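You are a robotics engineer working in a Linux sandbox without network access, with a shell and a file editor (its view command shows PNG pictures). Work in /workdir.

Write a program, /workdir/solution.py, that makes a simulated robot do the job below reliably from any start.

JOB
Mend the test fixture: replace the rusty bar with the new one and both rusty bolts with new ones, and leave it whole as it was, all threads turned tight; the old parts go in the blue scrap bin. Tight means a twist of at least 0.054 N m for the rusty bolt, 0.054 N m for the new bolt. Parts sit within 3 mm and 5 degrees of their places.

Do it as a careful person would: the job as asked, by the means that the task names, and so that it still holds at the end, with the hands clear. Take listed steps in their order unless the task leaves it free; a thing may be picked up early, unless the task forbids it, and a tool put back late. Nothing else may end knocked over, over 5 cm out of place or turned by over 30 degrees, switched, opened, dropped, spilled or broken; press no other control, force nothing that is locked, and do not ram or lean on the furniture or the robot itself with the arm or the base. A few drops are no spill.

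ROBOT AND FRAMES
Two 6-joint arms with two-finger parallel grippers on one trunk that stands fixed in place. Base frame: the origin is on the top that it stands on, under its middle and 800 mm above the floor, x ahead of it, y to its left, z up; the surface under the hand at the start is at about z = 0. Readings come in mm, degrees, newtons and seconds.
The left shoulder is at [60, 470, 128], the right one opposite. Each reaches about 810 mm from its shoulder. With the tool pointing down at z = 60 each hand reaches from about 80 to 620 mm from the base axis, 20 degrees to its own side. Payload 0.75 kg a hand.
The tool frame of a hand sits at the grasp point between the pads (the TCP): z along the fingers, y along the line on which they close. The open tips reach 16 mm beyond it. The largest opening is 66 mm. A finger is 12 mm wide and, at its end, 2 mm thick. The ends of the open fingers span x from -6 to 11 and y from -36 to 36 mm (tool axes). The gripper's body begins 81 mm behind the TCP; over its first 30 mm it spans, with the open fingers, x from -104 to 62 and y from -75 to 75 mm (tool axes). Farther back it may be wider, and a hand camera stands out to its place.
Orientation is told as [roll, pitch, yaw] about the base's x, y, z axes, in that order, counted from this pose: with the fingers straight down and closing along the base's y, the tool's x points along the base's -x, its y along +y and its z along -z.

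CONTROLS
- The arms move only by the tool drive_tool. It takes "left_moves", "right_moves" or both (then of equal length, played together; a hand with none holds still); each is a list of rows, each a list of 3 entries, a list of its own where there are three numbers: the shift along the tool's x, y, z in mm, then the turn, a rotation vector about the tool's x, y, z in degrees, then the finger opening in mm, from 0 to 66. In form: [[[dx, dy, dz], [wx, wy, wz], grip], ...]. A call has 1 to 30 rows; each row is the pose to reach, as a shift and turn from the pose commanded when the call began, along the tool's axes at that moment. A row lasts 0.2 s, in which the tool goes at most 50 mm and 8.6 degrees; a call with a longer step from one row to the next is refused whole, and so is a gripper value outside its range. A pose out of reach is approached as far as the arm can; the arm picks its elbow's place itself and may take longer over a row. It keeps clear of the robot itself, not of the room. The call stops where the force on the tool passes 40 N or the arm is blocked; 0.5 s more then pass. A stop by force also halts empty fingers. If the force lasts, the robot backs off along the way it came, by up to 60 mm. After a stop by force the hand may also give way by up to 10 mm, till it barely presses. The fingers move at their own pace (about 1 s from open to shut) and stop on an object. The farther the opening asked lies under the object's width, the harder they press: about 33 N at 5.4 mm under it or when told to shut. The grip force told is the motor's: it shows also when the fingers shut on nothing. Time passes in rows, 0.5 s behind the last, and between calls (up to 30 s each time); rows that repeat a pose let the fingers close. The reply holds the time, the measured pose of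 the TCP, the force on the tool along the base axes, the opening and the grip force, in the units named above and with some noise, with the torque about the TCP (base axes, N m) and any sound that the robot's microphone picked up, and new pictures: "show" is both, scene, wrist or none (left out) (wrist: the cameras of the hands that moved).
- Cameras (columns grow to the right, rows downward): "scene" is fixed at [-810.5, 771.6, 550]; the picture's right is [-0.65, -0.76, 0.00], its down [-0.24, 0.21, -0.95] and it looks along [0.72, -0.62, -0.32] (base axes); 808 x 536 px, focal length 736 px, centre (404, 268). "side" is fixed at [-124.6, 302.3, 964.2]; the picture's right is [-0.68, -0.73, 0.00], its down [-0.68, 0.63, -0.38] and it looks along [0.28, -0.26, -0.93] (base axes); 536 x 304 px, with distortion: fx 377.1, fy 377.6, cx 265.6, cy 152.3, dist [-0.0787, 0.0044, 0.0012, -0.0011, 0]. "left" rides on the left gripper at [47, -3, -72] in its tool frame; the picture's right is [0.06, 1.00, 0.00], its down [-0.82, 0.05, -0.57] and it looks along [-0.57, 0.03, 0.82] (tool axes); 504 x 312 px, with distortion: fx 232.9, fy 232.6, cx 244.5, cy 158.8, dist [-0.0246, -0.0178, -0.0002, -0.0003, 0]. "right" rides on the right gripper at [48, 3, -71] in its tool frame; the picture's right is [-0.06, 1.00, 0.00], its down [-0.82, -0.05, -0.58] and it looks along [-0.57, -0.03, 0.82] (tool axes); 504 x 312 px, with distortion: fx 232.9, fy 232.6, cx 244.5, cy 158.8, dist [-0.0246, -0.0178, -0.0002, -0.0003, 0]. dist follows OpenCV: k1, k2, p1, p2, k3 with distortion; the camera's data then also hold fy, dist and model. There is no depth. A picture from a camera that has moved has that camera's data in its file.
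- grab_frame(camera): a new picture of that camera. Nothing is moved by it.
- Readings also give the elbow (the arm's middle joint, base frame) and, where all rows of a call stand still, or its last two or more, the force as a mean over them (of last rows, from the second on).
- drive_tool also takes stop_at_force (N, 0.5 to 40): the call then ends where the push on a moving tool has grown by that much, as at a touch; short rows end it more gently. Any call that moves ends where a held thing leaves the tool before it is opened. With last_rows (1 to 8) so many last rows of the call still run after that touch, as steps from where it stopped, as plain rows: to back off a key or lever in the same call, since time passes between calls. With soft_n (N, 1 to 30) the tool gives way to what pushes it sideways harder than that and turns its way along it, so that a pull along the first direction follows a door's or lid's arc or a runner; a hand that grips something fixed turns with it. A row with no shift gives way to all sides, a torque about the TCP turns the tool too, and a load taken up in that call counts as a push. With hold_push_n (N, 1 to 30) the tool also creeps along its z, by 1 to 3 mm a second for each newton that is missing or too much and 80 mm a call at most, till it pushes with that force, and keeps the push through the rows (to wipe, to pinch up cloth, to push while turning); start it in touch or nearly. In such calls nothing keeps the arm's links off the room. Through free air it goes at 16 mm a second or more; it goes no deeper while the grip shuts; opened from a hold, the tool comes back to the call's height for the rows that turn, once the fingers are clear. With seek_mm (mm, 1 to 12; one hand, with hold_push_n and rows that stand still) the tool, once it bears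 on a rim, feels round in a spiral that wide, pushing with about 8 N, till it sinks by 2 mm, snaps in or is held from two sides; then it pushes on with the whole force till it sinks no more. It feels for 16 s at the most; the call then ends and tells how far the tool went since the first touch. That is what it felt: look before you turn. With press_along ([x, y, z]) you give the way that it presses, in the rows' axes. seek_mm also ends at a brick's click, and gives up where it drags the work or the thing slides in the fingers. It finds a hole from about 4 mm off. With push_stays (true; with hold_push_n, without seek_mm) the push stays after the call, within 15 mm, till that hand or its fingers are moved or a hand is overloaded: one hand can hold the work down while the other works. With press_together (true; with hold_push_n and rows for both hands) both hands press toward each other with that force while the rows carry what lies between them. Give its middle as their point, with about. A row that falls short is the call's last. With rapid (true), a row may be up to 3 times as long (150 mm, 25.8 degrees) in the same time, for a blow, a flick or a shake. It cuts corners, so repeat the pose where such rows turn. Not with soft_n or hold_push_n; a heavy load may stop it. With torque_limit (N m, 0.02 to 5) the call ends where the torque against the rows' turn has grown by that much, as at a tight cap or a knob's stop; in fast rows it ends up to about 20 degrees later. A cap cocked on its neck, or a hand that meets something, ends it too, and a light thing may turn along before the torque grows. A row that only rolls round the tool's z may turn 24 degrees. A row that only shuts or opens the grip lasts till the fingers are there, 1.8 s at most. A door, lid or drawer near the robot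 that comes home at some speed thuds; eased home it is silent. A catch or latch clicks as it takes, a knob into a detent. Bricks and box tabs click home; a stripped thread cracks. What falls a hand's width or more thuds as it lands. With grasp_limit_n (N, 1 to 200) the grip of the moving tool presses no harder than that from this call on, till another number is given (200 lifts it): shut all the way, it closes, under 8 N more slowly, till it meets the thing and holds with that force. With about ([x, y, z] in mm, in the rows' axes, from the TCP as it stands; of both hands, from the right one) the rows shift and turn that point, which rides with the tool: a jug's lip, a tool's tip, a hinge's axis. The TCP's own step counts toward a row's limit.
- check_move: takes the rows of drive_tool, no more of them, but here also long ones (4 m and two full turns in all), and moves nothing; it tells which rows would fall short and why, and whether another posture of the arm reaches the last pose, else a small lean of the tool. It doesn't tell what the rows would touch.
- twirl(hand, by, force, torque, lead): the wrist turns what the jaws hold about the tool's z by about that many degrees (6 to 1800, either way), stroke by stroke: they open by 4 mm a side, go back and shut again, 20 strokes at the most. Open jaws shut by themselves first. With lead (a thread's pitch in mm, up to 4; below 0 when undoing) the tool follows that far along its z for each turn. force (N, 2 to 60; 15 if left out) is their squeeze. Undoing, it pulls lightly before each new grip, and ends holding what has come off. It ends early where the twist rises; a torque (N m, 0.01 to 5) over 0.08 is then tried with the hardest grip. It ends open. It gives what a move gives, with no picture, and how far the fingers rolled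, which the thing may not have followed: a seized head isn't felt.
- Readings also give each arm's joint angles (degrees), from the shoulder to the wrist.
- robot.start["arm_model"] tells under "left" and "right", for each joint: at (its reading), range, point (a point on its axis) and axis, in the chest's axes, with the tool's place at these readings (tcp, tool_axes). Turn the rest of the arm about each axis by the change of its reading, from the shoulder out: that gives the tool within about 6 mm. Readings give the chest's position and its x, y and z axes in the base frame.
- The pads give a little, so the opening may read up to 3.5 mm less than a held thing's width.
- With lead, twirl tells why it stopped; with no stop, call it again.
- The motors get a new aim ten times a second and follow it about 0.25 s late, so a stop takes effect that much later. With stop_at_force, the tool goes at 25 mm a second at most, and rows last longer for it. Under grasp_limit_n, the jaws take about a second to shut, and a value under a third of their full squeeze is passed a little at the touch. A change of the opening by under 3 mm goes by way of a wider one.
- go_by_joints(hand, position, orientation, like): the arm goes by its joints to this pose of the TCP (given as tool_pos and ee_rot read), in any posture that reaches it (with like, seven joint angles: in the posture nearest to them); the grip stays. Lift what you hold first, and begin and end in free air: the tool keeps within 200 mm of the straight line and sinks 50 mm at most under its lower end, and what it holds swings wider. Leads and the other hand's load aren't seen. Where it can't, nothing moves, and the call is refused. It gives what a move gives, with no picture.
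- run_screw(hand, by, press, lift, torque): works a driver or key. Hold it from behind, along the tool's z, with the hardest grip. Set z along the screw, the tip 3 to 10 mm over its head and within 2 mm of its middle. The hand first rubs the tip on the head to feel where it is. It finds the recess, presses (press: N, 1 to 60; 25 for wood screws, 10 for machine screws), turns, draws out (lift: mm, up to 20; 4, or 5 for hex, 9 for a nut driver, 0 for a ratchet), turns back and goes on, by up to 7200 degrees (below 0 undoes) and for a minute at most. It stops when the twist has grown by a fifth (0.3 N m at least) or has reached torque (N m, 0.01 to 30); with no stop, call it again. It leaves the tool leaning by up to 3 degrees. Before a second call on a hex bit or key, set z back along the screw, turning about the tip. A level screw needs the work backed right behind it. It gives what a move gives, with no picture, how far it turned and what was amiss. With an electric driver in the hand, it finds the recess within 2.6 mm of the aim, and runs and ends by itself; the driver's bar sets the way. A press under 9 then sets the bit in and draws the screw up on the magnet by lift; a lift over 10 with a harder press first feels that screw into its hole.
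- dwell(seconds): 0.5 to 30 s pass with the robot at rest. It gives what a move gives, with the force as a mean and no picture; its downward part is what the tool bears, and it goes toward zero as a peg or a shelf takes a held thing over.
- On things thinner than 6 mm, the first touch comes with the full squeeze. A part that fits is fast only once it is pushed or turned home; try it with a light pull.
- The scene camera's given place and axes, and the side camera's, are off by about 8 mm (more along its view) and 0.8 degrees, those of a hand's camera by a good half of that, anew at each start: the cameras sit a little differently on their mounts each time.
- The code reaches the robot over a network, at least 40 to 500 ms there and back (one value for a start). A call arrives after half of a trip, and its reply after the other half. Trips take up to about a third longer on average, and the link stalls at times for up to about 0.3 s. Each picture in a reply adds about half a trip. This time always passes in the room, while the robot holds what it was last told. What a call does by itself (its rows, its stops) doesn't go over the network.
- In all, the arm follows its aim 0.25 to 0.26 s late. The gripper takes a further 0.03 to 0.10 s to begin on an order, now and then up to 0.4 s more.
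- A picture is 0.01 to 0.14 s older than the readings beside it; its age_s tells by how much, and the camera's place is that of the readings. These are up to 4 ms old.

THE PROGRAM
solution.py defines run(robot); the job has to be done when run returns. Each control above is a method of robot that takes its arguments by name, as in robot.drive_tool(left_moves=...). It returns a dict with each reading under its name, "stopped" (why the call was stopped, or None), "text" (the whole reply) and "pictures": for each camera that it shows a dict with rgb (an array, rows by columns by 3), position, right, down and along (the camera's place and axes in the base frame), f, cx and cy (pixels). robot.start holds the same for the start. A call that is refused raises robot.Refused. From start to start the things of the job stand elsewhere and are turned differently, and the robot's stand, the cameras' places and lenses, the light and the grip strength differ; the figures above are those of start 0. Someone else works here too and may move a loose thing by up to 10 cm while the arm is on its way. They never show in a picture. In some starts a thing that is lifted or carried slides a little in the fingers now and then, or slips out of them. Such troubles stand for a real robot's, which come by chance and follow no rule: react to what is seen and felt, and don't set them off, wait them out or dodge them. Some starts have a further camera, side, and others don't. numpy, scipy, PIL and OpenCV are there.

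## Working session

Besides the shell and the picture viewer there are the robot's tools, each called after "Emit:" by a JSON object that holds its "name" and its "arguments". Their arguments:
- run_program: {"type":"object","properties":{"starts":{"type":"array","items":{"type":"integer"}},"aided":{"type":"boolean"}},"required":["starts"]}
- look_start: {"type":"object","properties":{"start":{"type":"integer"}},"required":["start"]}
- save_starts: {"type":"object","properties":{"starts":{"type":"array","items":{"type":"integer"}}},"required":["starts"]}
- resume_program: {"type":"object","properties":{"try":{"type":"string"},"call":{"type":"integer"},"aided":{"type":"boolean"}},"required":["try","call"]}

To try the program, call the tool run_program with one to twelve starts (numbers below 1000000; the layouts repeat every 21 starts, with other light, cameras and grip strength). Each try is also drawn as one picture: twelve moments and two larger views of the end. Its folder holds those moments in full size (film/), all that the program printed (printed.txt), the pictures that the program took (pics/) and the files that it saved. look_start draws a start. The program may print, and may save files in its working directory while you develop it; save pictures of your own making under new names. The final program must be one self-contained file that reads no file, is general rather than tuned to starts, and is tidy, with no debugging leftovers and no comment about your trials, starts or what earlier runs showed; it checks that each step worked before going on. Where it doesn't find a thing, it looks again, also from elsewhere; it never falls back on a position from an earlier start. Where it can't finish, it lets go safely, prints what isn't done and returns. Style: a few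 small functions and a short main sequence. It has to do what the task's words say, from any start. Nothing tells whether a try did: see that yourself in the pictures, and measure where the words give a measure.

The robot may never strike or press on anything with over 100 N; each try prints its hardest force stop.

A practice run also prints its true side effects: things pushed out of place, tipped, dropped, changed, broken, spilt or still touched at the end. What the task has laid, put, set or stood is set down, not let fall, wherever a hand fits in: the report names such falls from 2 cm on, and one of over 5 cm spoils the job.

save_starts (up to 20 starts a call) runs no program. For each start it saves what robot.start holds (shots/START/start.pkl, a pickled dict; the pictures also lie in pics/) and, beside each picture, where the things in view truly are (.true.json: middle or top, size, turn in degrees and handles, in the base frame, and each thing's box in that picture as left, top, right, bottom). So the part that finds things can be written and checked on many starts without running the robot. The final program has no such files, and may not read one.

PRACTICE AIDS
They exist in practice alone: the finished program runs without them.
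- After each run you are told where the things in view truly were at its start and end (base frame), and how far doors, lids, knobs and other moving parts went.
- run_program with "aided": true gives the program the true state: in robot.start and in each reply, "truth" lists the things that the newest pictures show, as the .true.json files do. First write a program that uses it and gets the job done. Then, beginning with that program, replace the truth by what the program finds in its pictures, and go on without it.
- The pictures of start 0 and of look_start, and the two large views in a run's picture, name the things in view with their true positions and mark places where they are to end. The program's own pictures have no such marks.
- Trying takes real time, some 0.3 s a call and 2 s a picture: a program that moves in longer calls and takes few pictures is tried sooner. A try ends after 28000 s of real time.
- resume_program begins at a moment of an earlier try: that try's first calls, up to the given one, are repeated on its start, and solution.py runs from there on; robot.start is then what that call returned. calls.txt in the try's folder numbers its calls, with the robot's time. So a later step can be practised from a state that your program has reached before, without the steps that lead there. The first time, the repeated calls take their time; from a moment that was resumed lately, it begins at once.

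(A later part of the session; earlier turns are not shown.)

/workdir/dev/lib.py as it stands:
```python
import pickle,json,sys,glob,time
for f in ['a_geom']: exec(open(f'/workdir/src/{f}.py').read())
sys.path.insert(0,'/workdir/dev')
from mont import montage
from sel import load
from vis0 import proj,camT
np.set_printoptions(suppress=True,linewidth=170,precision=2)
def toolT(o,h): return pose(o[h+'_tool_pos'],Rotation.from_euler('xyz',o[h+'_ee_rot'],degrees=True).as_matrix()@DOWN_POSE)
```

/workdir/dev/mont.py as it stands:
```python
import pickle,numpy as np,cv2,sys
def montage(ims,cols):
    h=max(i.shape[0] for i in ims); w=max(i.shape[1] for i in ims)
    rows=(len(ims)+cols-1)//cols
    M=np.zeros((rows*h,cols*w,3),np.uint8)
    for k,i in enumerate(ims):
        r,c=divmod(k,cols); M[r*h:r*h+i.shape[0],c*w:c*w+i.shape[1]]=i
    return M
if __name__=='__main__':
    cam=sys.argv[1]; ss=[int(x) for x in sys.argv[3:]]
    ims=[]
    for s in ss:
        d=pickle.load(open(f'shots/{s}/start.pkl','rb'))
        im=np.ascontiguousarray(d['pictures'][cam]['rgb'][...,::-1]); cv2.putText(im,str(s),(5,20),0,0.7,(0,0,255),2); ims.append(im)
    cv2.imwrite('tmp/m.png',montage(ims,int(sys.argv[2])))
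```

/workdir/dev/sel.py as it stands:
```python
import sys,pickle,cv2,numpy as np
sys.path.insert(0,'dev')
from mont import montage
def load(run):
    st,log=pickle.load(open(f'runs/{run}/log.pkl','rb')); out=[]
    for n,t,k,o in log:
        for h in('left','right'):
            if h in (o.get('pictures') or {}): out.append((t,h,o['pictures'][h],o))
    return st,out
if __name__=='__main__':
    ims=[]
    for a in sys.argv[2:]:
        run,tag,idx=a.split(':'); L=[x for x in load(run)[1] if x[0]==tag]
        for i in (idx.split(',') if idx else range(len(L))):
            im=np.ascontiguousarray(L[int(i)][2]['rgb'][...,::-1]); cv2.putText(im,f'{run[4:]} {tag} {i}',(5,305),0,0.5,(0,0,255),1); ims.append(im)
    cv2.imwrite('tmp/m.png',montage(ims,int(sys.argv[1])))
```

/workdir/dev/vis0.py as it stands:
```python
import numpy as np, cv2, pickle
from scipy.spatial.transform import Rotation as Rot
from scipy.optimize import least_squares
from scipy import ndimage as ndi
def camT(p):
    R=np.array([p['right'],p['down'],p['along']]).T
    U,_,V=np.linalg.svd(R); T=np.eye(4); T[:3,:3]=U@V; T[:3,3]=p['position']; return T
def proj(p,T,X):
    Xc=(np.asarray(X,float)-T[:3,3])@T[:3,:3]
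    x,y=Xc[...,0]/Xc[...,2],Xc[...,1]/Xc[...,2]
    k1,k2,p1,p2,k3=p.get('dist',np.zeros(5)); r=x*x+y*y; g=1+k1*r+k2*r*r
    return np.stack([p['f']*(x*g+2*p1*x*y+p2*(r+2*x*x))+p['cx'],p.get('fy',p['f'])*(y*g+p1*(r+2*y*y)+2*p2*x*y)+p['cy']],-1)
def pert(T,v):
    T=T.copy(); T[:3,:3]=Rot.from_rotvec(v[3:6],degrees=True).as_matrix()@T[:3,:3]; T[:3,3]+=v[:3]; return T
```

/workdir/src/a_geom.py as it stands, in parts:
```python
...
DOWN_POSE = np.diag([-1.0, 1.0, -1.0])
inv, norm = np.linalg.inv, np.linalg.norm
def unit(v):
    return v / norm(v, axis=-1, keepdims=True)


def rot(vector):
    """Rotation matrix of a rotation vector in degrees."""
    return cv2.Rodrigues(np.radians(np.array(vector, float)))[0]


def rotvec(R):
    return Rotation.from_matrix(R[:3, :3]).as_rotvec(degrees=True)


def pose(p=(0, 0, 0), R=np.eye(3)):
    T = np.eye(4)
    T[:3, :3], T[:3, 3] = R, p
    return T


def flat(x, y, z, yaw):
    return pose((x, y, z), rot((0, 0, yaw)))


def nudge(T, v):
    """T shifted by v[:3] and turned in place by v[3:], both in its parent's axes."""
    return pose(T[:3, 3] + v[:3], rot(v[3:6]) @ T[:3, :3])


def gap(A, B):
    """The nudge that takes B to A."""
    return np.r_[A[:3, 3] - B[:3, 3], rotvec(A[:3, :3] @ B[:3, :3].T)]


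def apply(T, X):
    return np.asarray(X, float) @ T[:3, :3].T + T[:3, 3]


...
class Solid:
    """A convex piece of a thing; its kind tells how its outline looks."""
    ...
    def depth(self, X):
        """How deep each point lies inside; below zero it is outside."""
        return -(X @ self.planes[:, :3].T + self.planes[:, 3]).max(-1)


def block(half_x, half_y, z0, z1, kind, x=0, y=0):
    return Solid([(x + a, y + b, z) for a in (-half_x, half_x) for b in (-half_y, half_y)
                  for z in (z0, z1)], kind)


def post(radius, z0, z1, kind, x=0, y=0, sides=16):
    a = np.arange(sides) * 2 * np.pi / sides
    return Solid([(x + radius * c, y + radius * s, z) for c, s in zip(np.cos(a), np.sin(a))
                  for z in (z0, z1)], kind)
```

View /workdir/tmp/m.png

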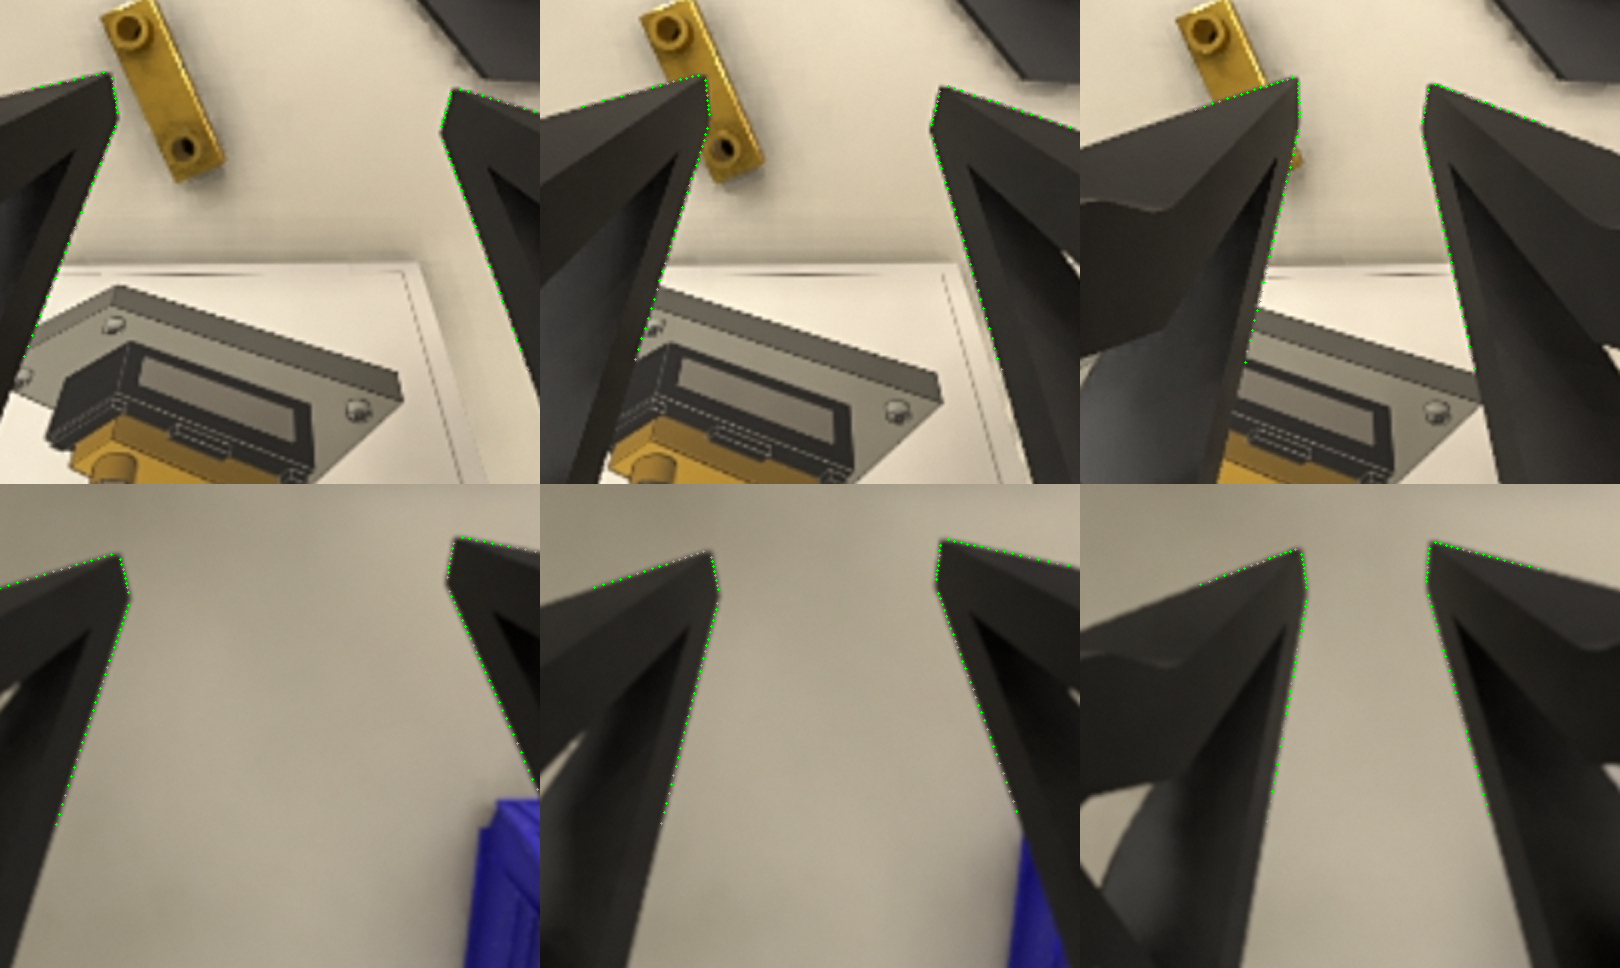

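```bash
cd /workdir; cat > src/c_view.py <<'E'
# ---------------------------------------------------------------- pictures

# How the colour changes from inside a kind of piece to outside it (weights of R, G, B).
LOOKS = {"dark": (0.33, 0.33, 0.33), "plate": (0.33, 0.33, 0.33), "socket": (0.33, 0.33, 0.33),
         "rust": (-2.0, 2.0, 0.0), "brass": (-0.5, -0.7, 1.2), "blue": (0.4, 0.4, -0.8),
         "board": (0.7, 0.2, -0.6), "steel": (0.0, 0.0, 0.0)}


class View:
    """A picture with its lens, its camera's pose and what hides parts of it."""

    def __init__(self, picture):
        self.rgb = picture["rgb"].astype(np.float32)
        self.focal = np.array([picture["f"], picture.get("fy", picture["f"])])
        self.centre = np.array([picture["cx"], picture["cy"]])
        self.dist = np.array(picture.get("dist", np.zeros(5)), float)
        axes = np.array([picture[k] for k in ("right", "down", "along")]).T
        self.camera = pose(picture["position"], Rotation.from_matrix(axes).as_matrix())
        self.clear = np.zeros(self.rgb.shape[:2], np.uint8)
        self.clear[2:-2, 2:-2] = 1
        self.slopes = None

    def pixels(self, X, camera=None):
        camera = self.camera if camera is None else camera
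        local = (X - camera[:3, 3]) @ camera[:3, :3]
        xy = local[..., :2] / np.maximum(local[..., 2:], 1.0)
        r2 = np.minimum((xy ** 2).sum(-1, keepdims=True), 2.0)
        return xy * (1 + r2 * (self.dist[0] + r2 * self.dist[1])) * self.focal + self.centre

    def rays(self, pixels):
        xy = seen = (np.asarray(pixels, float) - self.centre) / self.focal
        for _ in range(6):
            r2 = (xy ** 2).sum(-1, keepdims=True)
            xy = seen / (1 + r2 * (self.dist[0] + r2 * self.dist[1]))
        return np.concatenate([xy, np.ones_like(r2)], -1) @ self.camera[:3, :3].T

    def on_level(self, pixels, z):
        rays, eye = self.rays(pixels), self.camera[:3, 3]
        return eye + rays * (z - eye[2]) / np.minimum(rays[..., 2:], -1e-3)

    def at(self, image, pixels):
        u = np.clip(pixels + 0.5, 0, np.array(self.clear.shape[::-1]) - 1).astype(int)
        return image[u[..., 1], u[..., 0]]

    def mask(self, solids, camera=None, grow=0):
        mask = np.zeros_like(self.clear)
        for solid in solids:
            corners = np.clip(self.pixels(solid.points, camera), -5000, 5000)
            cv2.fillConvexPoly(mask, cv2.convexHull(np.round(corners).astype(np.int32)), 1)
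        return cv2.dilate(mask, np.ones((2 * grow + 1,) * 2, np.uint8))

    def gradient(self, pixels):
        """Colour slopes at these pixels: [..., colour, (right, down)]."""
        if self.slopes is None:
            soft = cv2.GaussianBlur(self.rgb, (0, 0), 1.0)
            self.slopes = np.stack([cv2.Sobel(soft, -1, 1, 0), cv2.Sobel(soft, -1, 0, 1)], -1) / 8
        return self.at(self.slopes, pixels)


class Outline:
    """The visible outline of a thing's pieces, as a camera placed in the thing's frame sees it."""

    def __init__(self, solids, view, camera, step=2.5, among=()):
        eye, every = camera[:3, 3], [*solids, *among]
        rims = [solid.rim(eye, step / 2 if solid.kind == "socket" else step) for solid in solids]
        X, along, out = (np.concatenate(part) for part in zip(*rims))
        owner = np.repeat(np.arange(len(solids)), [len(rim[0]) for rim in rims])
        kinds = np.array([solid.kind for solid in every] + ["nothing"])

        def first_hit(offset):
            hits = np.array([solid.hit(eye, X + offset * out - eye) for solid in every])
            return np.where(np.isfinite(hits.min(0)), hits.argmin(0), -1), hits.min(0)

        inside, (outside, how_far), beyond = first_hit(-0.3)[0], first_hit(0.3), first_hit(1.2)[0]
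        keep = (inside == owner) & (kinds[outside] != kinds[owner]) & (how_far > 0.97)
        keep &= (kinds[beyond] == kinds[outside]) & np.isin(kinds[owner], list(LOOKS))
        self.take(view, camera, X[keep], along[keep], out[keep], kinds[owner][keep])

    def take(self, view, camera, X, along, out, kinds):
        self.view, self.X, self.kinds, self.u = view, X, kinds, view.pixels(X, camera)
        across = unit(view.pixels(X + 0.1 * along, camera) - self.u + 1e-9)[:, ::-1] * (1, -1)
        self.normal = across * np.sign(((view.pixels(X + 0.1 * out, camera) - self.u) * across).sum(1))[:, None]
        self.look = np.array([LOOKS[kind] for kind in kinds]).reshape(-1, 3)

    def contrast(self, change):
        """Strength of colour changes [point, ..., colour] in the way each point expects them."""
        look = self.look.reshape(-1, *[1] * (change.ndim - 2), 3)
        return np.where(look.any(-1), (change * look).sum(-1), np.abs(change).max(-1))

    def match(self, u):
        """How well the outline fits the picture at each of several places u[point, place]."""
        change = (self.view.gradient(u) * self.normal[:, None, None]).sum(-1)
        return (np.clip(self.contrast(change), 0, 8) * self.view.at(self.view.clear, u)).sum(0) / 8

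    def snap(self, span):
        """Finds the picture's edge within span pixels of each point."""
        s = np.arange(-span - 1.5, span + 1.75, 0.5)
        path = (self.u[:, None] + self.normal[:, None] * s[:, None]).astype(np.float32)
        colours = cv2.remap(self.view.rgb, path, None, cv2.INTER_LINEAR) if len(path) else np.zeros((0, len(s), 3))
        strength, s = self.contrast(colours[:, 4:] - colours[:, :-4]), s[2:-2]
        k = (strength * np.exp(-0.5 * (s / span) ** 2))[:, 1:-1].argmax(1) + 1
        a, b, c = (strength[np.arange(len(k)), k + j] for j in (-1, 0, 1))
        self.shift = s[k] + 0.25 * np.clip((a - c) / np.minimum(a - 2 * b + c, -1e-6), -2, 2)
        self.edge = self.u + self.normal * self.shift[:, None]
        self.seen = self.view.at(self.view.clear, self.u) * self.view.at(self.view.clear, self.edge) > 0
        self.weight = self.seen * np.clip((b - 4) / 16, 0, 1)
        return self

    def misfit(self, camera):
        return ((self.view.pixels(self.X, camera) - self.edge) * self.normal).sum(1) * self.weight
E
cat >> dev/lib.py <<'E'
exec(open('/workdir/src/c_view.py').read())
def fingers(o):
    return [Solid([(x,sg*(y+o/2),z) for x,y,z in pts],'finger') for sg in(-1,1) for pts in FH]
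FH=[[(9.2,0,17),(9.2,1,17.2),(-.6,0,16.2),(-.6,2,16),(16.4,17.8,-20),(16,3.5,-20),(-17.6,4.6,-30),(-17,20,-30)],
    [(17,3.5,-20),(-17.6,4.6,-30),(22,22,-22),(22,60,-30),(-17,60,-30),(27,5,-45),(27,60,-45),(-26,6,-55),(-26,60,-55),(20,5,-62),(20,60,-62)]]
def draw(view,pts,Z=2,box=None,col=(0,255,0)):
    x0,y0,x1,y1=box or (0,0,view.rgb.shape[1],view.rgb.shape[0])
    im=cv2.resize(np.ascontiguousarray(view.rgb[y0:y1,x0:x1,::-1]).astype(np.uint8),None,fx=Z,fy=Z,interpolation=cv2.INTER_CUBIC)
    for u in np.reshape(pts,(-1,2)): cv2.circle(im,tuple(int(a) for a in np.clip((u-[x0,y0]+.5)*Z,-1e4,1e4)),1 if Z>2 else 0,col,-1)
    return im
def truth(s,name,cam='scene'):
    out=[]
    for c in('scene','side'):
        out=[t for t in json.load(open(f'/workdir/shots/{s%21}/pics/000_{c}.true.json'))['things'] if t['name']==name and 'centre' in t]
        if out: return out
E
cat > dev/t5.py <<'E'
from lib import *
_,NOM,V=pickle.load(open('tmp/finger.pkl','rb'))
def model(g):
    h1,ba,bb,hb,rb,sx,sy,sz,sr,ht=g
    return [block(45,85,0,h1,'plate'),block(ba,bb,h1,ht,'dark'),block(13,42,50,hb,'rust')]+[post(rb,hb,76,'rust',0,y) for y in(-28,28)]+[post(9.81,76,83,'rust',0,y,6) for y in(-28,28)]+[post(sr,sz-.1,sz,'socket',a*sx,b*sy,8) for a in(-1,1) for b in(-1,1)]
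g=np.array([15,22.5,52,64,8.,33,73,19,2.5,50]); g0=g.copy()
def fit(v,C,spans,W=np.array([8,8,8,2,2,4.])):
    x=np.zeros(6); m=model(g)
    for L in spans:
        o=Outline(m,v,nudge(C,x)).snap(L)
        x=least_squares(lambda x:np.r_[o.misfit(nudge(C,x)),x/W],x,loss='soft_l1',f_scale=L/8).x
    return nudge(C,x)
def coarse(v,C,R=8,yaws=(-4,-2,0,2,4)):
    o=Outline(model(g),v,C); best=(-1,)
    for c in yaws:
        Cs=[pose(C[:3,3],rot([0,0,c])@C[:3,:3]@rot([a,b,0])) for a in np.arange(-R,R,R/16) for b in np.arange(-R,R,R/16)]
        sc=o.match(np.stack([v.pixels(o.X,c) for c in Cs],1))
        if sc.max()>best[0]: best=(sc.max(),Cs[sc.argmax()])
    return best[1]
D=[]
for s in (0,2,3,4,6,13):
    st,L=load(f'005_start{s}'); F=flat(*truth(s,'rusty bar')[0]['centre'][:2],0,0)
    for t,h,p,o in L:
        if t=='fix':
            v=View(p); M=nudge(NOM[h],V[(s,h)]); v.clear&=1-v.mask(fingers(o[h+'_opening']),M,3)
            v.read=v.camera@inv(NOM[h]); C=inv(F)@v.read@M
            C=fit(v,coarse(v,C),(5,4,3,3,2,2)); D.append([s,h,v,C,F,M,o])
for s in range(40):
    d=pickle.load(open(f'shots/{s}/start.pkl','rb')); v=View(d['pictures']['scene']); F=flat(*truth(s,'rusty bar')[0]['centre'][:2],0,0)
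    if norm(v.camera[:3,3]-F[:3,3])>1080 or v.camera[1,3]>0: continue
    C=fit(v,coarse(v,inv(F)@v.camera,2.5,(0,)),(3,2,2),np.array([8,8,8,1,1,1.])); D.append([s,'scene',v,C,F,None,None])
for it in range(5):
    n=len(g); H=np.zeros((n,n));b=np.zeros(n); med=[]; m0=model(g); ms=[model(g+.01*e) for e in np.eye(n)]
    for d in D:
        s,h,v,C=d[:4]; o=Outline(m0,v,C).snap(2); X0=o.X
        dep=np.array([np.abs(m.depth(X0)) for m in m0]); own=dep.argmin(0)
        dX=np.zeros((n,len(X0),3))
        for k,m in enumerate(m0):
            sel=own==k; P=m.points; A=np.linalg.pinv(np.c_[P,np.ones(len(P))])
            for j in range(n): dX[j,sel]=np.c_[X0[sel],np.ones(sel.sum())]@A@(ms[j][k].points-P)/.01
        r0=o.misfit(C); J=[]
        for j in range(n): o.X=X0+dX[j]*.01; J.append((o.misfit(C)-r0)/.01)
        o.X=X0; J+=[(o.misfit(nudge(C,1e-3*e))-r0)/1e-3 for e in np.eye(6)]; J=np.array(J).T; w=1/(1+(r0/.5)**2); med.append(np.median(abs(r0[o.weight>0])))
        A=J.T@(J*w[:,None]); c=J.T@(w*r0); A[n:,n:]+=np.diag([.01]*3+[.1]*3 if h!='scene' else [.1]*3+[1]*3); S=A[:n,n:]@inv(A[n:,n:]); H+=A[:n,:n]-S@A[n:,:n]; b+=c[:n]-S@c[n:]
    g=g-np.linalg.solve(H+np.eye(n),b+(g-g0)); print(g,np.median(med),np.max(med))
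    for d in D: d[3]=fit(d[2],d[3],(2,2))
pickle.dump([(s,h,v.read,F@C,M,o[h+'_joint angles']) for s,h,v,C,F,M,o in D if o],open('tmp/poses.pkl','wb'))
for s,h,v,C,F,M,o in D:
    if o and s in(2,3,6): print(s,h[0],np.round(o[h+'_ee_rot']),gap(F@C@inv(M),v.read).round(1))
ims=[]
for d in D[3:90:15]+D[-6:]:
    o=Outline(model(g),d[2],d[3]).snap(2); c=o.u.mean(0).astype(int); x0=np.clip(c[0]-100,0,300 if d[1]!='scene' else 600); y0=max(0,c[1]-80)
    ims.append(draw(d[2],o.u[o.seen],2,(x0,y0,x0+200,y0+160)))
cv2.imwrite('tmp/m.png',montage(ims,4))
E
time python3 dev/t5.py
```

```text
[15.45 22.45 51.98 64.22  7.93 32.83 72.43 19.91  2.39 49.98] 0.36716369228671714 0.6992746232885505
[15.73 22.47 52.02 64.29  7.86 32.65 71.92 20.7   2.29 49.7 ] 0.3541306474407683 0.6055377929892349
[15.92 22.47 51.94 64.32  7.84 32.51 71.51 21.33  2.26 49.59] 0.3398742043670148 0.6058119039375299
[16.13 22.49 51.94 64.33  7.85 32.42 71.25 21.78  2.28 49.5 ] 0.33312950444681133 0.7314885704910898
[16.29 22.5  51.92 64.31  7.85 32.35 71.07 22.1   2.3  49.44] 0.325742505269933 0.7455795908770353
2 r [ 0.  0. 90.] [-3.9  1.8 -0.   0.9  0.6  2.5]
2 r [ 0. -0. 90.] [-3.9  2.1 -0.5  0.8  0.5  2.4]
2 r [  0.   0. 135.] [-4.9 -2.8  2.4  3.  -0.7  1.7]
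2 r [-1.  0. 45.] [-2.5  2.  -0.3  0.9  0.7  2.3]
2 r [ 0. -0.  0.] [-3.8  2.3  0.4  0.6  0.1  2.3]
2 r [  0.  -0. -45.] [-0.9  0.9  3.6  1.4  2.2  2.5]
2 r [ -0.   0. -85.] [-2.   1.   0.9  0.8  1.1  2.5]
2 r [ 0.  1. 90.] [-3.7  2.8 -0.5  0.6  0.5  2.4]
2 r [20. -1. 90.] [-5.4  0.4  7.3  2.4 -2.9  2. ]
2 r [  0. -19.  90.] [-2.6  4.1  0.6  0.3 -0.4  2.1]
2 l [  0. -15. -90.] [ 1.7 -0.4  6.2 -0.7  0.6  0. ]
2 l [  0. -15. -90.] [ 0.1 -1.9  6.5 -0.3  0.6  0.1]
2 l [ -0. -29. -90.] [-1.  -0.7  6.3 -0.3  0.5  0.1]
2 l [   1.  -11. -120.] [ 0.2 -1.5  6.8 -0.3 -0.2 -0.2]
2 l [  0. -10. -50.] [ 1.1  0.5  9.  -1.7  1.6 -0.5]
3 r [ 0.  1. 90.] [-2.7 -2.4  3.2  0.5  2.6  2.2]
3 r [ 0. -0. 90.] [-3.  -1.9  3.6  0.3  2.   1.6]
3 r [  0.   0. 135.] [10.6 -7.8  2.2  3.4 11.5  0.7]
3 r [-1.  1. 45.] [-1.4 -2.2  4.4  0.2  2.8  1.6]
3 r [ 1.  0. -0.] [-1.  -2.5  4.1  0.3  2.2  1.7]
3 r [  0.  -0. -44.] [ 1.3 -4.2  6.8  0.8  4.   1.6]
3 r [ -0.  -0. -85.] [-0.6 -3.7  5.4  0.5  2.7  1.8]
3 r [ 0.  1. 90.] [-2.8 -1.6  3.4  0.2  2.   1.7]
3 r [20. -1. 90.] [12.6 -4.4  7.   3.2  9.7  0.5]
3 r [  0. -19.  90.] [-1.1  0.1  3.9 -0.1  1.4  1.5]
3 l [  0. -15. -90.] [2.3 1.8 0.2 0.9 1.3 2.1]
3 l [  0. -15. -90.] [ 1.9  1.3 -0.1  1.3  1.3  2.3]
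3 l [ -0. -30. -90.] [ 1.5  2.3 -0.7  1.1  1.6  2.2]
3 l [   0.  -11. -120.] [1.6 1.7 1.3 1.2 0.3 1.9]
3 l [  0. -10. -51.] [2.6 2.4 1.4 0.4 1.6 2.1]
6 r [-1. -0. 90.] [ 2.5 -2.6 -0.  -0.3 -0.5 -2. ]
6 r [-0. -0. 90.] [ 2.1 -1.2  1.1 -0.7 -0.7 -1.8]
6 r [  0.   0. 135.] [11.2 -7.5  0.2  2.3  6.  -2.3]
6 r [-0.  0. 45.] [ 3.9 -1.8  5.3 -1.2  0.8 -2.1]
6 r [ 0. -0.  0.] [ 2.3 -1.4  1.8 -0.8 -1.2 -2. ]
6 r [  0.   0. -45.] [ 4.3 -2.7  6.9  0.4  1.  -1.9]
6 r [ -0.   0. -85.] [ 3.9 -2.3  2.  -0.7  0.3 -2. ]
6 r [ 0.  1. 90.] [ 1.9 -1.3  1.2 -0.8 -1.  -1.9]
6 r [20. -0. 90.] [11.9 -4.2 -1.4 -0.5  5.9 -1.8]
6 r [  0. -20.  90.] [ 1.5  1.4  0.  -1.3  0.2 -1.4]
6 l [  0. -16. -90.] [ 6.6  0.8  2.3  1.1 -1.9 -1.8]
6 l [  0. -15. -90.] [ 3.6  0.3  1.4  1.  -1.7 -2.5]
6 l [ -0. -29. -90.] [ 0.1 -0.4  0.8  1.4 -1.7 -2.6]
6 l [   0.  -11. -120.] [ 3.2  0.9  1.4  1.2 -2.8 -2.5]
6 l [  0. -10. -50.] [ 5.9  1.1  4.8 -0.5 -1.4 -2.8]
real	1m41.913s
user	1m39.717s
sys	0m2.007s
```

View /workdir/tmp/m.png

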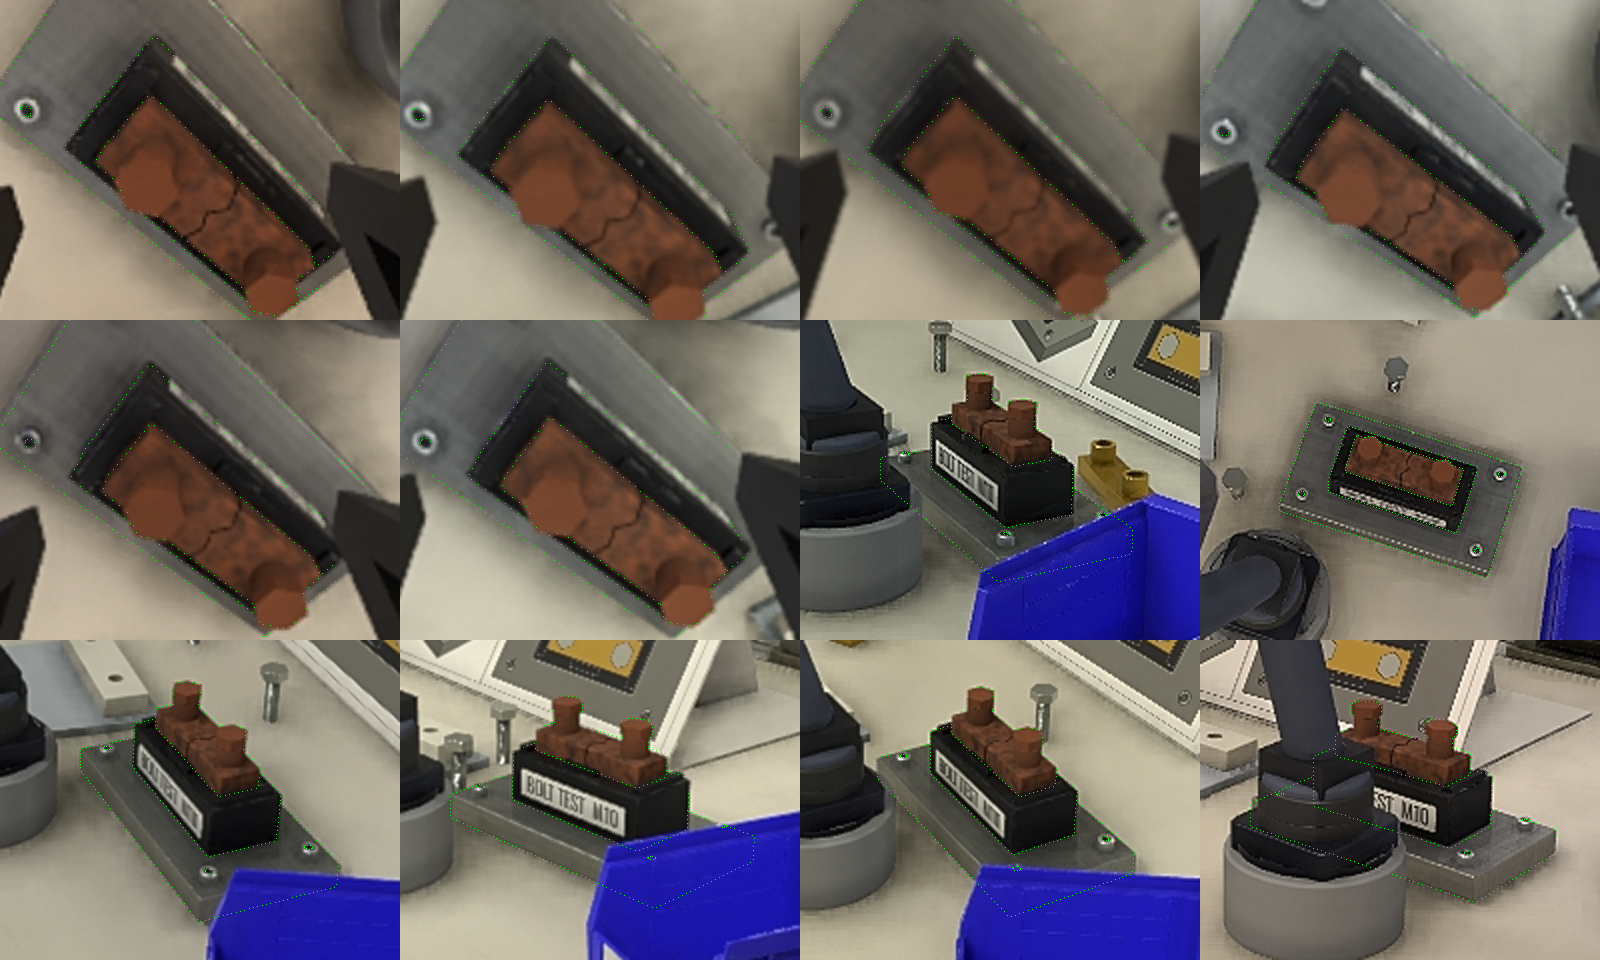

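```bash
cd /workdir; cat > dev/t6.py <<'E'
from lib import *
def chain(m,q):
    T=np.eye(4); ax=[];pt=[]
    for a,p,q0,qq in zip(m['axis'],m['point'],m['at'],q):
        a=np.array(a,float);p=np.array(p,float)+[0,0,128]
        if not a.any(): continue
        ax.append(T[:3,:3]@a);pt.append(apply(T,p)); R=rot(a*(qq-q0)); T=T@pose(p-R@p,R)
    return np.array(ax),np.array(pt),T@pose(np.array(m['tcp'])+[0,0,128],np.array(m['tool_axes']).T)
def jac(m,q,tcp):
    ax,pt,_=chain(m,q); return np.r_[np.cross(ax,tcp-pt).T*np.pi/180,ax.T]
if __name__=='__main__':
  for run,h in [('004_start0','right')]+[(f'005_start{s}',h) for s in (0,2,3,4,6,13) for h in('right','left')]:
    st,log=pickle.load(open(f'runs/{run}/log.pkl','rb')); m=st['arm_model'][h]
    C=toolT(st,h); prev=np.array(st[h+'_joint angles']); E=[];DQ=[];FK=[];TQ=[]
    for n,t,k,o in log:
        if h+'_moves' not in k: continue
        r=k[h+'_moves'][-1]; C=C@pose(r[0],rot(r[1])); T=toolT(o,h); q=np.array(o[h+'_joint angles']); J=jac(m,q,T[:3,3])
        E.append(np.linalg.solve(J,gap(C,T))); DQ.append(np.delete(q-prev,2)); prev=q; FK.append(gap(chain(m,q)[2],T))
        TQ.append(J.T@np.r_[np.array(o[h+'_contact_force'])*.001*57.3,o[h+'_torque']])
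    E=np.array(E);DQ=np.array(DQ);TQ=np.array(TQ)
    if run[:3]=='004':
        print('fk',np.mean(FK,0),np.std(FK,0))
        for e,d,tq in list(zip(E,DQ,TQ))[:19]: print(e,np.sign(d)*(abs(d)>.3),tq)
    print(run,h[0],'half',np.array([(np.median(E[DQ[:,j]>1,j])-np.median(E[DQ[:,j]<-1,j]))/2 for j in range(6)]),'mid',np.array([(np.median(E[DQ[:,j]>1,j])+np.median(E[DQ[:,j]<-1,j]))/2 for j in range(6)]),'tq',np.array([(np.median(TQ[DQ[:,j]>1,j])-np.median(TQ[DQ[:,j]<-1,j]))/2 for j in range(6)]))
E
python3 dev/t6.py 2>&1 | grep -v -i warn
```

```text
fk [-0.14 -0.03 -0.01 -0.01  0.01  0.  ] [0.28 0.21 0.27 0.06 0.04 0.05]
[ 0.03 -0.31 -0.1   0.07  0.2  -0.37] [ 1. -1.  1. -0. -1. -1.] [ 0.21 -0.38 -2.54  0.08 -1.53  0.03]
[-0.09  0.8  -0.79  0.29  0.01 -0.39] [ 1.  1. -1. -0. -1. -1.] [-0.01  0.73  1.92 -0.01  1.15 -0.  ]
[-0.23  0.83  0.06  0.65  0.2  -0.55] [-0.  1.  1.  0. -1.  0.] [ 0.09 -1.17 -1.05  0.04 -0.01 -0.  ]
[-0.11  0.55 -0.09  0.87 -0.16 -0.44] [ 0.  1.  0.  0. -1.  0.] [ 0.08 -0.03  1.   -0.1   0.86 -0.04]
[ 0.09  0.5  -0.39  0.43 -0.27 -0.15] [ 0.  1. -1.  1. -1.  0.] [-0.65  0.88  2.77 -0.38  1.7  -0.02]
[ 0.06  0.68 -0.66  0.25  0.3  -0.09] [ 1.  1. -1. -1.  1.  1.] [0.23 0.5  2.6  0.15 1.63 0.01]
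[-0.06  0.54 -0.67  0.28  0.24 -0.11] [ 1.  1. -1. -0.  1.  1.] [ 0.54  0.99  2.84  0.27  1.67 -0.03]
[-0.19 -0.82  0.36  0.36 -0.26 -0.48] [-1. -1.  1. -0. -1. -1.] [-0.13 -0.23 -2.78 -0.09 -1.73  0.04]
[-0.01 -0.75  0.1   0.51  0.13 -0.15] [ 1. -1.  1. -0. -1.  1.] [-0.21 -0.2  -2.83 -0.03 -1.86 -0.  ]
[-0.06  0.75 -0.81  0.64  0.38  0.09] [ 1.  1. -1.  0.  1.  1.] [-0.27  0.43  2.19 -0.18  1.24 -0.02]
[-0.07  0.85 -1.07  0.44  0.51  0.24] [ 0.  1. -1.  1.  1.  1.] [-0.14  0.39  2.31 -0.17  1.5  -0.04]
[ 0.02  0.71 -0.73  0.53  0.1   0.13] [ 0.  1. -1. -1.  1.  1.] [-0.01  0.81  2.92 -0.06  1.83 -0.02]
[-0.27  0.44 -0.41  0.63 -0.02 -0.15] [-1.  1. -1.  0.  1.  1.] [ 0.02  1.22  3.01 -0.    1.81 -0.01]
[-0.31 -0.98  0.26  0.61  0.05 -0.6 ] [-1. -1.  1.  0. -1. -1.] [-0.05  0.05 -2.62 -0.05 -2.12 -0.01]
[-0.3  -0.69  0.06  0.51  0.14 -0.53] [-1. -1.  1.  0. -1. -1.] [ 0.27 -0.06 -2.67  0.07 -1.72 -0.02]
[-0.23  0.76 -0.89  0.27  0.33 -0.44] [ 1.  1. -1. -1.  0.  1.] [-0.34  0.45  2.53  0.44  1.5   0.02]
[-0.12  0.83 -1.    0.6   0.59 -0.16] [-1.  1. -1.  1.  1. -1.] [-0.1   0.8   2.64 -0.03  1.58  0.02]
[-0.36 -0.6   0.08  0.82 -0.02 -0.82] [-1. -1.  1.  1. -1. -1.] [-0.18  0.14 -2.45 -0.08 -1.51 -0.06]
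[ 0.01  0.73 -0.83  0.38  0.4  -0.42] [ 1.  1. -1. -1.  1.  1.] [-0.25  0.68  2.55 -0.05  1.37 -0.01]
004_start0 r half [0.09 0.72 0.44 0.19 0.18 0.17] mid [-0.14  0.01 -0.36  0.52  0.2  -0.31] tq [-0.    0.41 -2.6  -0.12  1.55 -0.  ]
005_start0 r half [-0.06  0.49  0.47  0.2   0.12  0.08] mid [-0.02  0.27 -0.61 -0.24  0.41 -0.27] tq [-0.07 -0.01 -1.92 -0.05  0.21 -0.  ]
005_start0 l half [0.09 0.35 0.38 0.09 0.18 0.27] mid [-0.02 -0.05 -0.17  0.39  0.06 -0.15] tq [-0.05 -0.16 -1.47 -0.   -0.22  0.01]
005_start2 r half [0.03 0.45 0.42 0.13 0.14 0.17] mid [-0.1  -0.3   0.04  0.09  0.13 -0.15] tq [-0.12  0.09 -1.59  0.01  0.19 -0.01]
005_start2 l half [-0.04  0.35  0.45  0.05  0.15  0.25] mid [-0.26  0.38 -0.5   0.51  0.34 -0.37] tq [-0.07  0.05 -1.68 -0.03 -0.21 -0.  ]
005_start3 r half [0.02 0.35 0.36 0.04 0.16 0.11] mid [-0.14 -0.21 -0.06  0.06 -0.   -0.24] tq [-0.03  0.13 -1.62 -0.08  0.37  0.  ]
005_start3 l half [-0.01  0.53  0.37  0.05  0.08  0.17] mid [-0.07  0.04 -0.27  0.43  0.07 -0.33] tq [-0.11 -0.13 -1.77 -0.05 -0.09 -0.  ]
005_start4 r half [0.06 0.27 0.38 0.14 0.18 0.04] mid [-0.11 -0.02 -0.07  0.03  0.07 -0.1 ] tq [-0.01  0.1  -1.71  0.02  0.57 -0.01]
005_start4 l half [-0.01  0.27  0.3   0.21  0.25  0.05] mid [-0.11  0.24 -0.27  0.49  0.01 -0.2 ] tq [-0.06 -0.21 -1.45 -0.09 -0.04 -0.01]
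005_start6 r half [0.04 0.45 0.55 0.01 0.08 0.24] mid [-0.14 -0.6  -0.32  0.78 -0.01 -0.34] tq [-0.1   0.3  -1.76 -0.01  0.74 -0.02]
005_start6 l half [0.07 0.3  0.46 0.18 0.23 0.22] mid [-0.05 -0.19 -0.14  0.66 -0.14 -0.28] tq [-0.07 -0.52 -1.27  0.01 -0.26  0.01]
005_start13 r half [0.04 0.36 0.4  0.11 0.17 0.12] mid [-0.19 -0.83 -0.21  0.59 -0.17 -0.22] tq [-0.05  0.22 -2.1  -0.    0.31  0.  ]
005_start13 l half [0.05 0.24 0.48 0.04 0.22 0.08] mid [-0.26 -0.3  -0.2   0.84 -0.07 -0.38] tq [-0.1  -0.28 -1.21  0.   -0.15 -0.01]
```

```bash
cd /workdir; cat > dev/arm0.py <<'E'
import pickle
np.set_printoptions(suppress=True,linewidth=170,precision=2)
FRICTION=np.array([0.08,0.6,0.45,0.15,0.17,0.17])
NOM={'left':np.array([[0.0598,-0.8168,-0.5738,47.55],[0.9982,0.0488,0.0346,-2.78],[-0.0002,-0.5748,0.8183,-71.46],[0,0,0,1]]),'right':np.array([[-0.0598,-0.8167,-0.574,47.32],[0.9982,-0.049,-0.0343,2.87],[-0.0002,-0.575,0.8182,-70.61],[0,0,0,1]])}
FH=[[(9.2,0,17),(9.2,1,17.2),(-.6,0,16.2),(-.6,2,16),(16.4,17.8,-20),(16,3.5,-20),(-17.6,4.6,-30),(-17,20,-30)],
    [(17,3.5,-20),(-17.6,4.6,-30),(22,22,-22),(22,60,-30),(-17,60,-30),(27,5,-45),(27,60,-45),(-26,6,-55),(-26,60,-55),(20,5,-62),(20,60,-62)]]
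def fingers(o): return [Solid([(x,sg*(y+o/2),z) for x,y,z in pts],'finger') for sg in(-1,1) for pts in FH]
LOG=[]
def tool(x,y,z,yaw,pitch=0): return pose((x,y,z),rot((0,0,yaw))@rot((0,pitch,0))@DOWN_POSE)
class Arm:
    def __init__(s,robot,side):
        s.robot,s.side=robot,side; m=robot.start.get('arm_model',{}).get(side) or pickle.load(open('/workdir/shots/0/start.pkl','rb'))['arm_model'][side]; s.m=m
        s.used=[0,1,3,4,5,6]; chest=np.array([0,0,128.])
        s.axes=unit(np.array(m['axis'])[s.used]); s.points=np.array(m['point'])[s.used]+chest; s.q0=np.array(m['at'])[s.used]
        s.T0=pose(np.array(m['tcp'])+chest,Rotation.from_matrix(np.array(m['tool_axes']).T).as_matrix())
        s.lag=np.zeros(6); s.E=np.zeros(6); s.read(robot.start); s.grip=66; s.M=NOM[side]
    def fk(s,q):
        T=np.eye(4); ax=[];pt=[]
        for a,p,d in zip(s.axes,s.points,q-s.q0):
            ax.append(T[:3,:3]@a);pt.append(apply(T,p)); R=rot(a*d); T=T@pose(p-R@p,R)
        T=T@s.T0; ax=np.array(ax)
        return T,np.r_[np.radians(np.cross(ax,T[:3,3]-np.array(pt))).T,ax.T]
    def ik(s,T,q):
        for _ in range(30):
            F,J=s.fk(q); d=np.linalg.solve(J.T@J+1e-4*np.eye(6),J.T@gap(T,F)); q=q+d*min(1,15/(abs(d).max()+1e-9))
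            if abs(d).max()<1e-3: break
        return q
    def read(s,o):
        h=s.side; s.o=o; s.T=pose(o[h+'_tool_pos'],Rotation.from_euler('xyz',o[h+'_ee_rot'],degrees=True).as_matrix()@DOWN_POSE)
        s.q=s.ik(s.T,np.array(o[h+'_joint angles'])[s.used]); s.opening=o[h+'_opening']; s.force=np.array(o.get(h+'_mean force',o[h+'_contact_force']))
    @property
    def true(s): return nudge(s.T,s.E)
    def call(s,name,tag='',**k):
        q=s.q; o=getattr(s.robot,name)(**k); LOG.append((name,tag,k,o))
        if s.side+'_tool_pos' in o: s.read(o)
        return o
    def go(s,target,grip=None,step=40,hold=1,tag='',**k):
        if grip is not None: s.grip=grip
        goal=nudge(target,-s.E); d=gap(goal,s.T); n=int(max(1,np.ceil(norm(d[:3])/step),np.ceil(norm(d[3:])/7)))
        c0=inv(s.fk(s.q+s.lag)[0]); q=q0=s.q; lag=s.lag; rows=[]
        for i in range(1,n+1):
            qn=s.ik(nudge(s.T,d*i/n),q); dq=qn-q; w=np.clip(abs(dq)/0.04,0,1); lag=lag*(1-w)+w*np.sign(dq)*FRICTION; q=qn
            r=c0@s.fk(q+lag)[0]; rows.append([r[:3,3].tolist(),rotvec(r).tolist(),s.grip])
        rows+=[rows[-1]]*min(hold,30-n)
        o=s.call('drive_tool',tag,**{s.side+'_moves':rows},**k)
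        s.lag=np.clip(q+lag-s.q,-FRICTION*1.3,FRICTION*1.3) if not o['stopped'] else s.lag*0
        moved=(abs(dq)>0.3)&(abs(s.q-q0)>.3); s.lag=np.where(moved,np.sign(dq)*FRICTION,s.lag)
        print(f"{o['t']:6.1f}",tag,'d',d[:3].round(1),'err',gap(s.T,goal).round(1),'F',s.force.round(1),'open',s.opening,o['stopped'] or '')
        return o
    def settle(s,target,tol=.5,**k):
        for i in range(5):
            s.go(target,**k); e=gap(s.true,target)
            if norm(e[:3])<tol and norm(e[3:])<.5: break
    def look(s,tag=''):
        o=s.robot.grab_frame(camera=s.side); LOG.append(('grab_frame',tag,{},{**s.o,**o})); v=View(o['pictures'][s.side])
        v.clear&=1-v.mask(fingers(s.opening),s.M,3); v.camera=s.true@s.M; return v
    def aim(s,v,solids,F,spans=(5,4,3,2,2),W=np.array([4,4,4,1.5,1.5,2.]),R=3):
        cam=lambda x:inv(F)@nudge(s.T,s.E+x)@s.M
        o=Outline(solids,v,cam(np.zeros(6))); C=v.camera[:3,:3]
        xs=[np.r_[C@[a,b,0],0,0,c] for a in np.arange(-R,R+.1,.5)*3 for b in np.arange(-R,R+.1,.5)*3 for c in ((-3,0,3) if R>3 else (0,))]
        x=xs[o.match(np.stack([v.pixels(o.X,cam(x)) for x in xs],1)).argmax()]
        for L in spans:
            o=Outline(solids,v,cam(x)).snap(L); r=least_squares(lambda x:np.r_[o.misfit(cam(x)),x/W],x,loss='soft_l1',f_scale=L/8); x=r.x
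        s.E=s.E+x; print('   aim',x.round(1),'E',s.E.round(1),'med',np.median(abs(r.fun[:-6][o.weight>0])).round(2))
def fixture(bar='rust',bolts=(-28,28)):
    S=[block(45,85,0,16,'plate'),block(22.5,52,16,50,'dark')]+[post(2.3,22.2,22.3,'socket',a*32.2,b*70.8,8) for a in(-1,1) for b in(-1,1)]
    if bar: S+=[block(13,42,50,64,bar)]+[post(8,64,76,bar,0,y) for y in(-28,28)]
    return S+[post(9.81,76,83,'rust',0,y,6) for y in bolts]
def brief(o,h='right'):
    print('   ',[l for l in o['text'].split('\n') if not l.startswith(('left' if h=='right' else 'right','chest',h+'_elbow',h+'_joint'))])
def things(o,name): return [(t['centre'],t.get('yaw'),t.get('tilt')) for t in o.get('truth',[]) if t['name']==name and 'centre' in t]
E
cat > dev/e3.py <<'E'
def run(robot):
    R=Arm(robot,'right'); V=pickle.load(open('/workdir/tmp/finger.pkl','rb'))[2]; R.M=nudge(R.M,V[(0,'right')])
    F=flat(120,-20,0,0); y=-20
    try:
        R.go(tool(200,-140,230,60)); R.go(tool(120,y-70,190,90)); R.aim(R.look('fix'),fixture(),F,R=6)
        R.go(tool(120,y-35,130,90)); R.aim(R.look('fix'),fixture(),F)
        R.settle(tool(120,y-28,108,90),grip=34); R.aim(R.look('fix'),fixture(),F)
        R.settle(tool(120,y-28,108,90)); 
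        R.settle(tool(120,y-28,93,90),step=5); R.aim(R.look('fix'),fixture(),F)
        R.settle(tool(120,y-28,93,90))
        o=R.go(R.true,grip=0,grasp_limit_n=15,show='wrist',tag='grip'); brief(o)
        for by in (-360,-720,-720,-720):
            o=R.call('twirl',hand='right',by=by,lead=-1.5,force=20); brief(o); print(R.true[:3,3]); R.look('twirl'); print(things(LOG[-1][3],'rusty bolt'))
    finally: pickle.dump((robot.start,LOG),open('log.pkl','wb'))
E
cat src/a_geom.py src/c_view.py dev/arm0.py dev/e3.py > solution.py
python3 - <<'E'
import pickle
g,N,V=pickle.load(open('/workdir/tmp/finger.pkl','rb'))
s=open('/workdir/solution.py').read()
m=pickle.load(open('/workdir/shots/0/start.pkl','rb'))['arm_model']
s=s.replace("V=pickle.load(open('/workdir/tmp/finger.pkl','rb'))[2]; R.M=nudge(R.M,V[(0,'right')])",f"R.M=nudge(R.M,np.array({V[(0,'right')].round(2).tolist()}))").replace("pickle.load(open('/workdir/shots/0/start.pkl','rb'))['arm_model'][side]",repr(m)+'[side]')
open('/workdir/solution.py','w').write(s)
E
```

```text
(no output)
```

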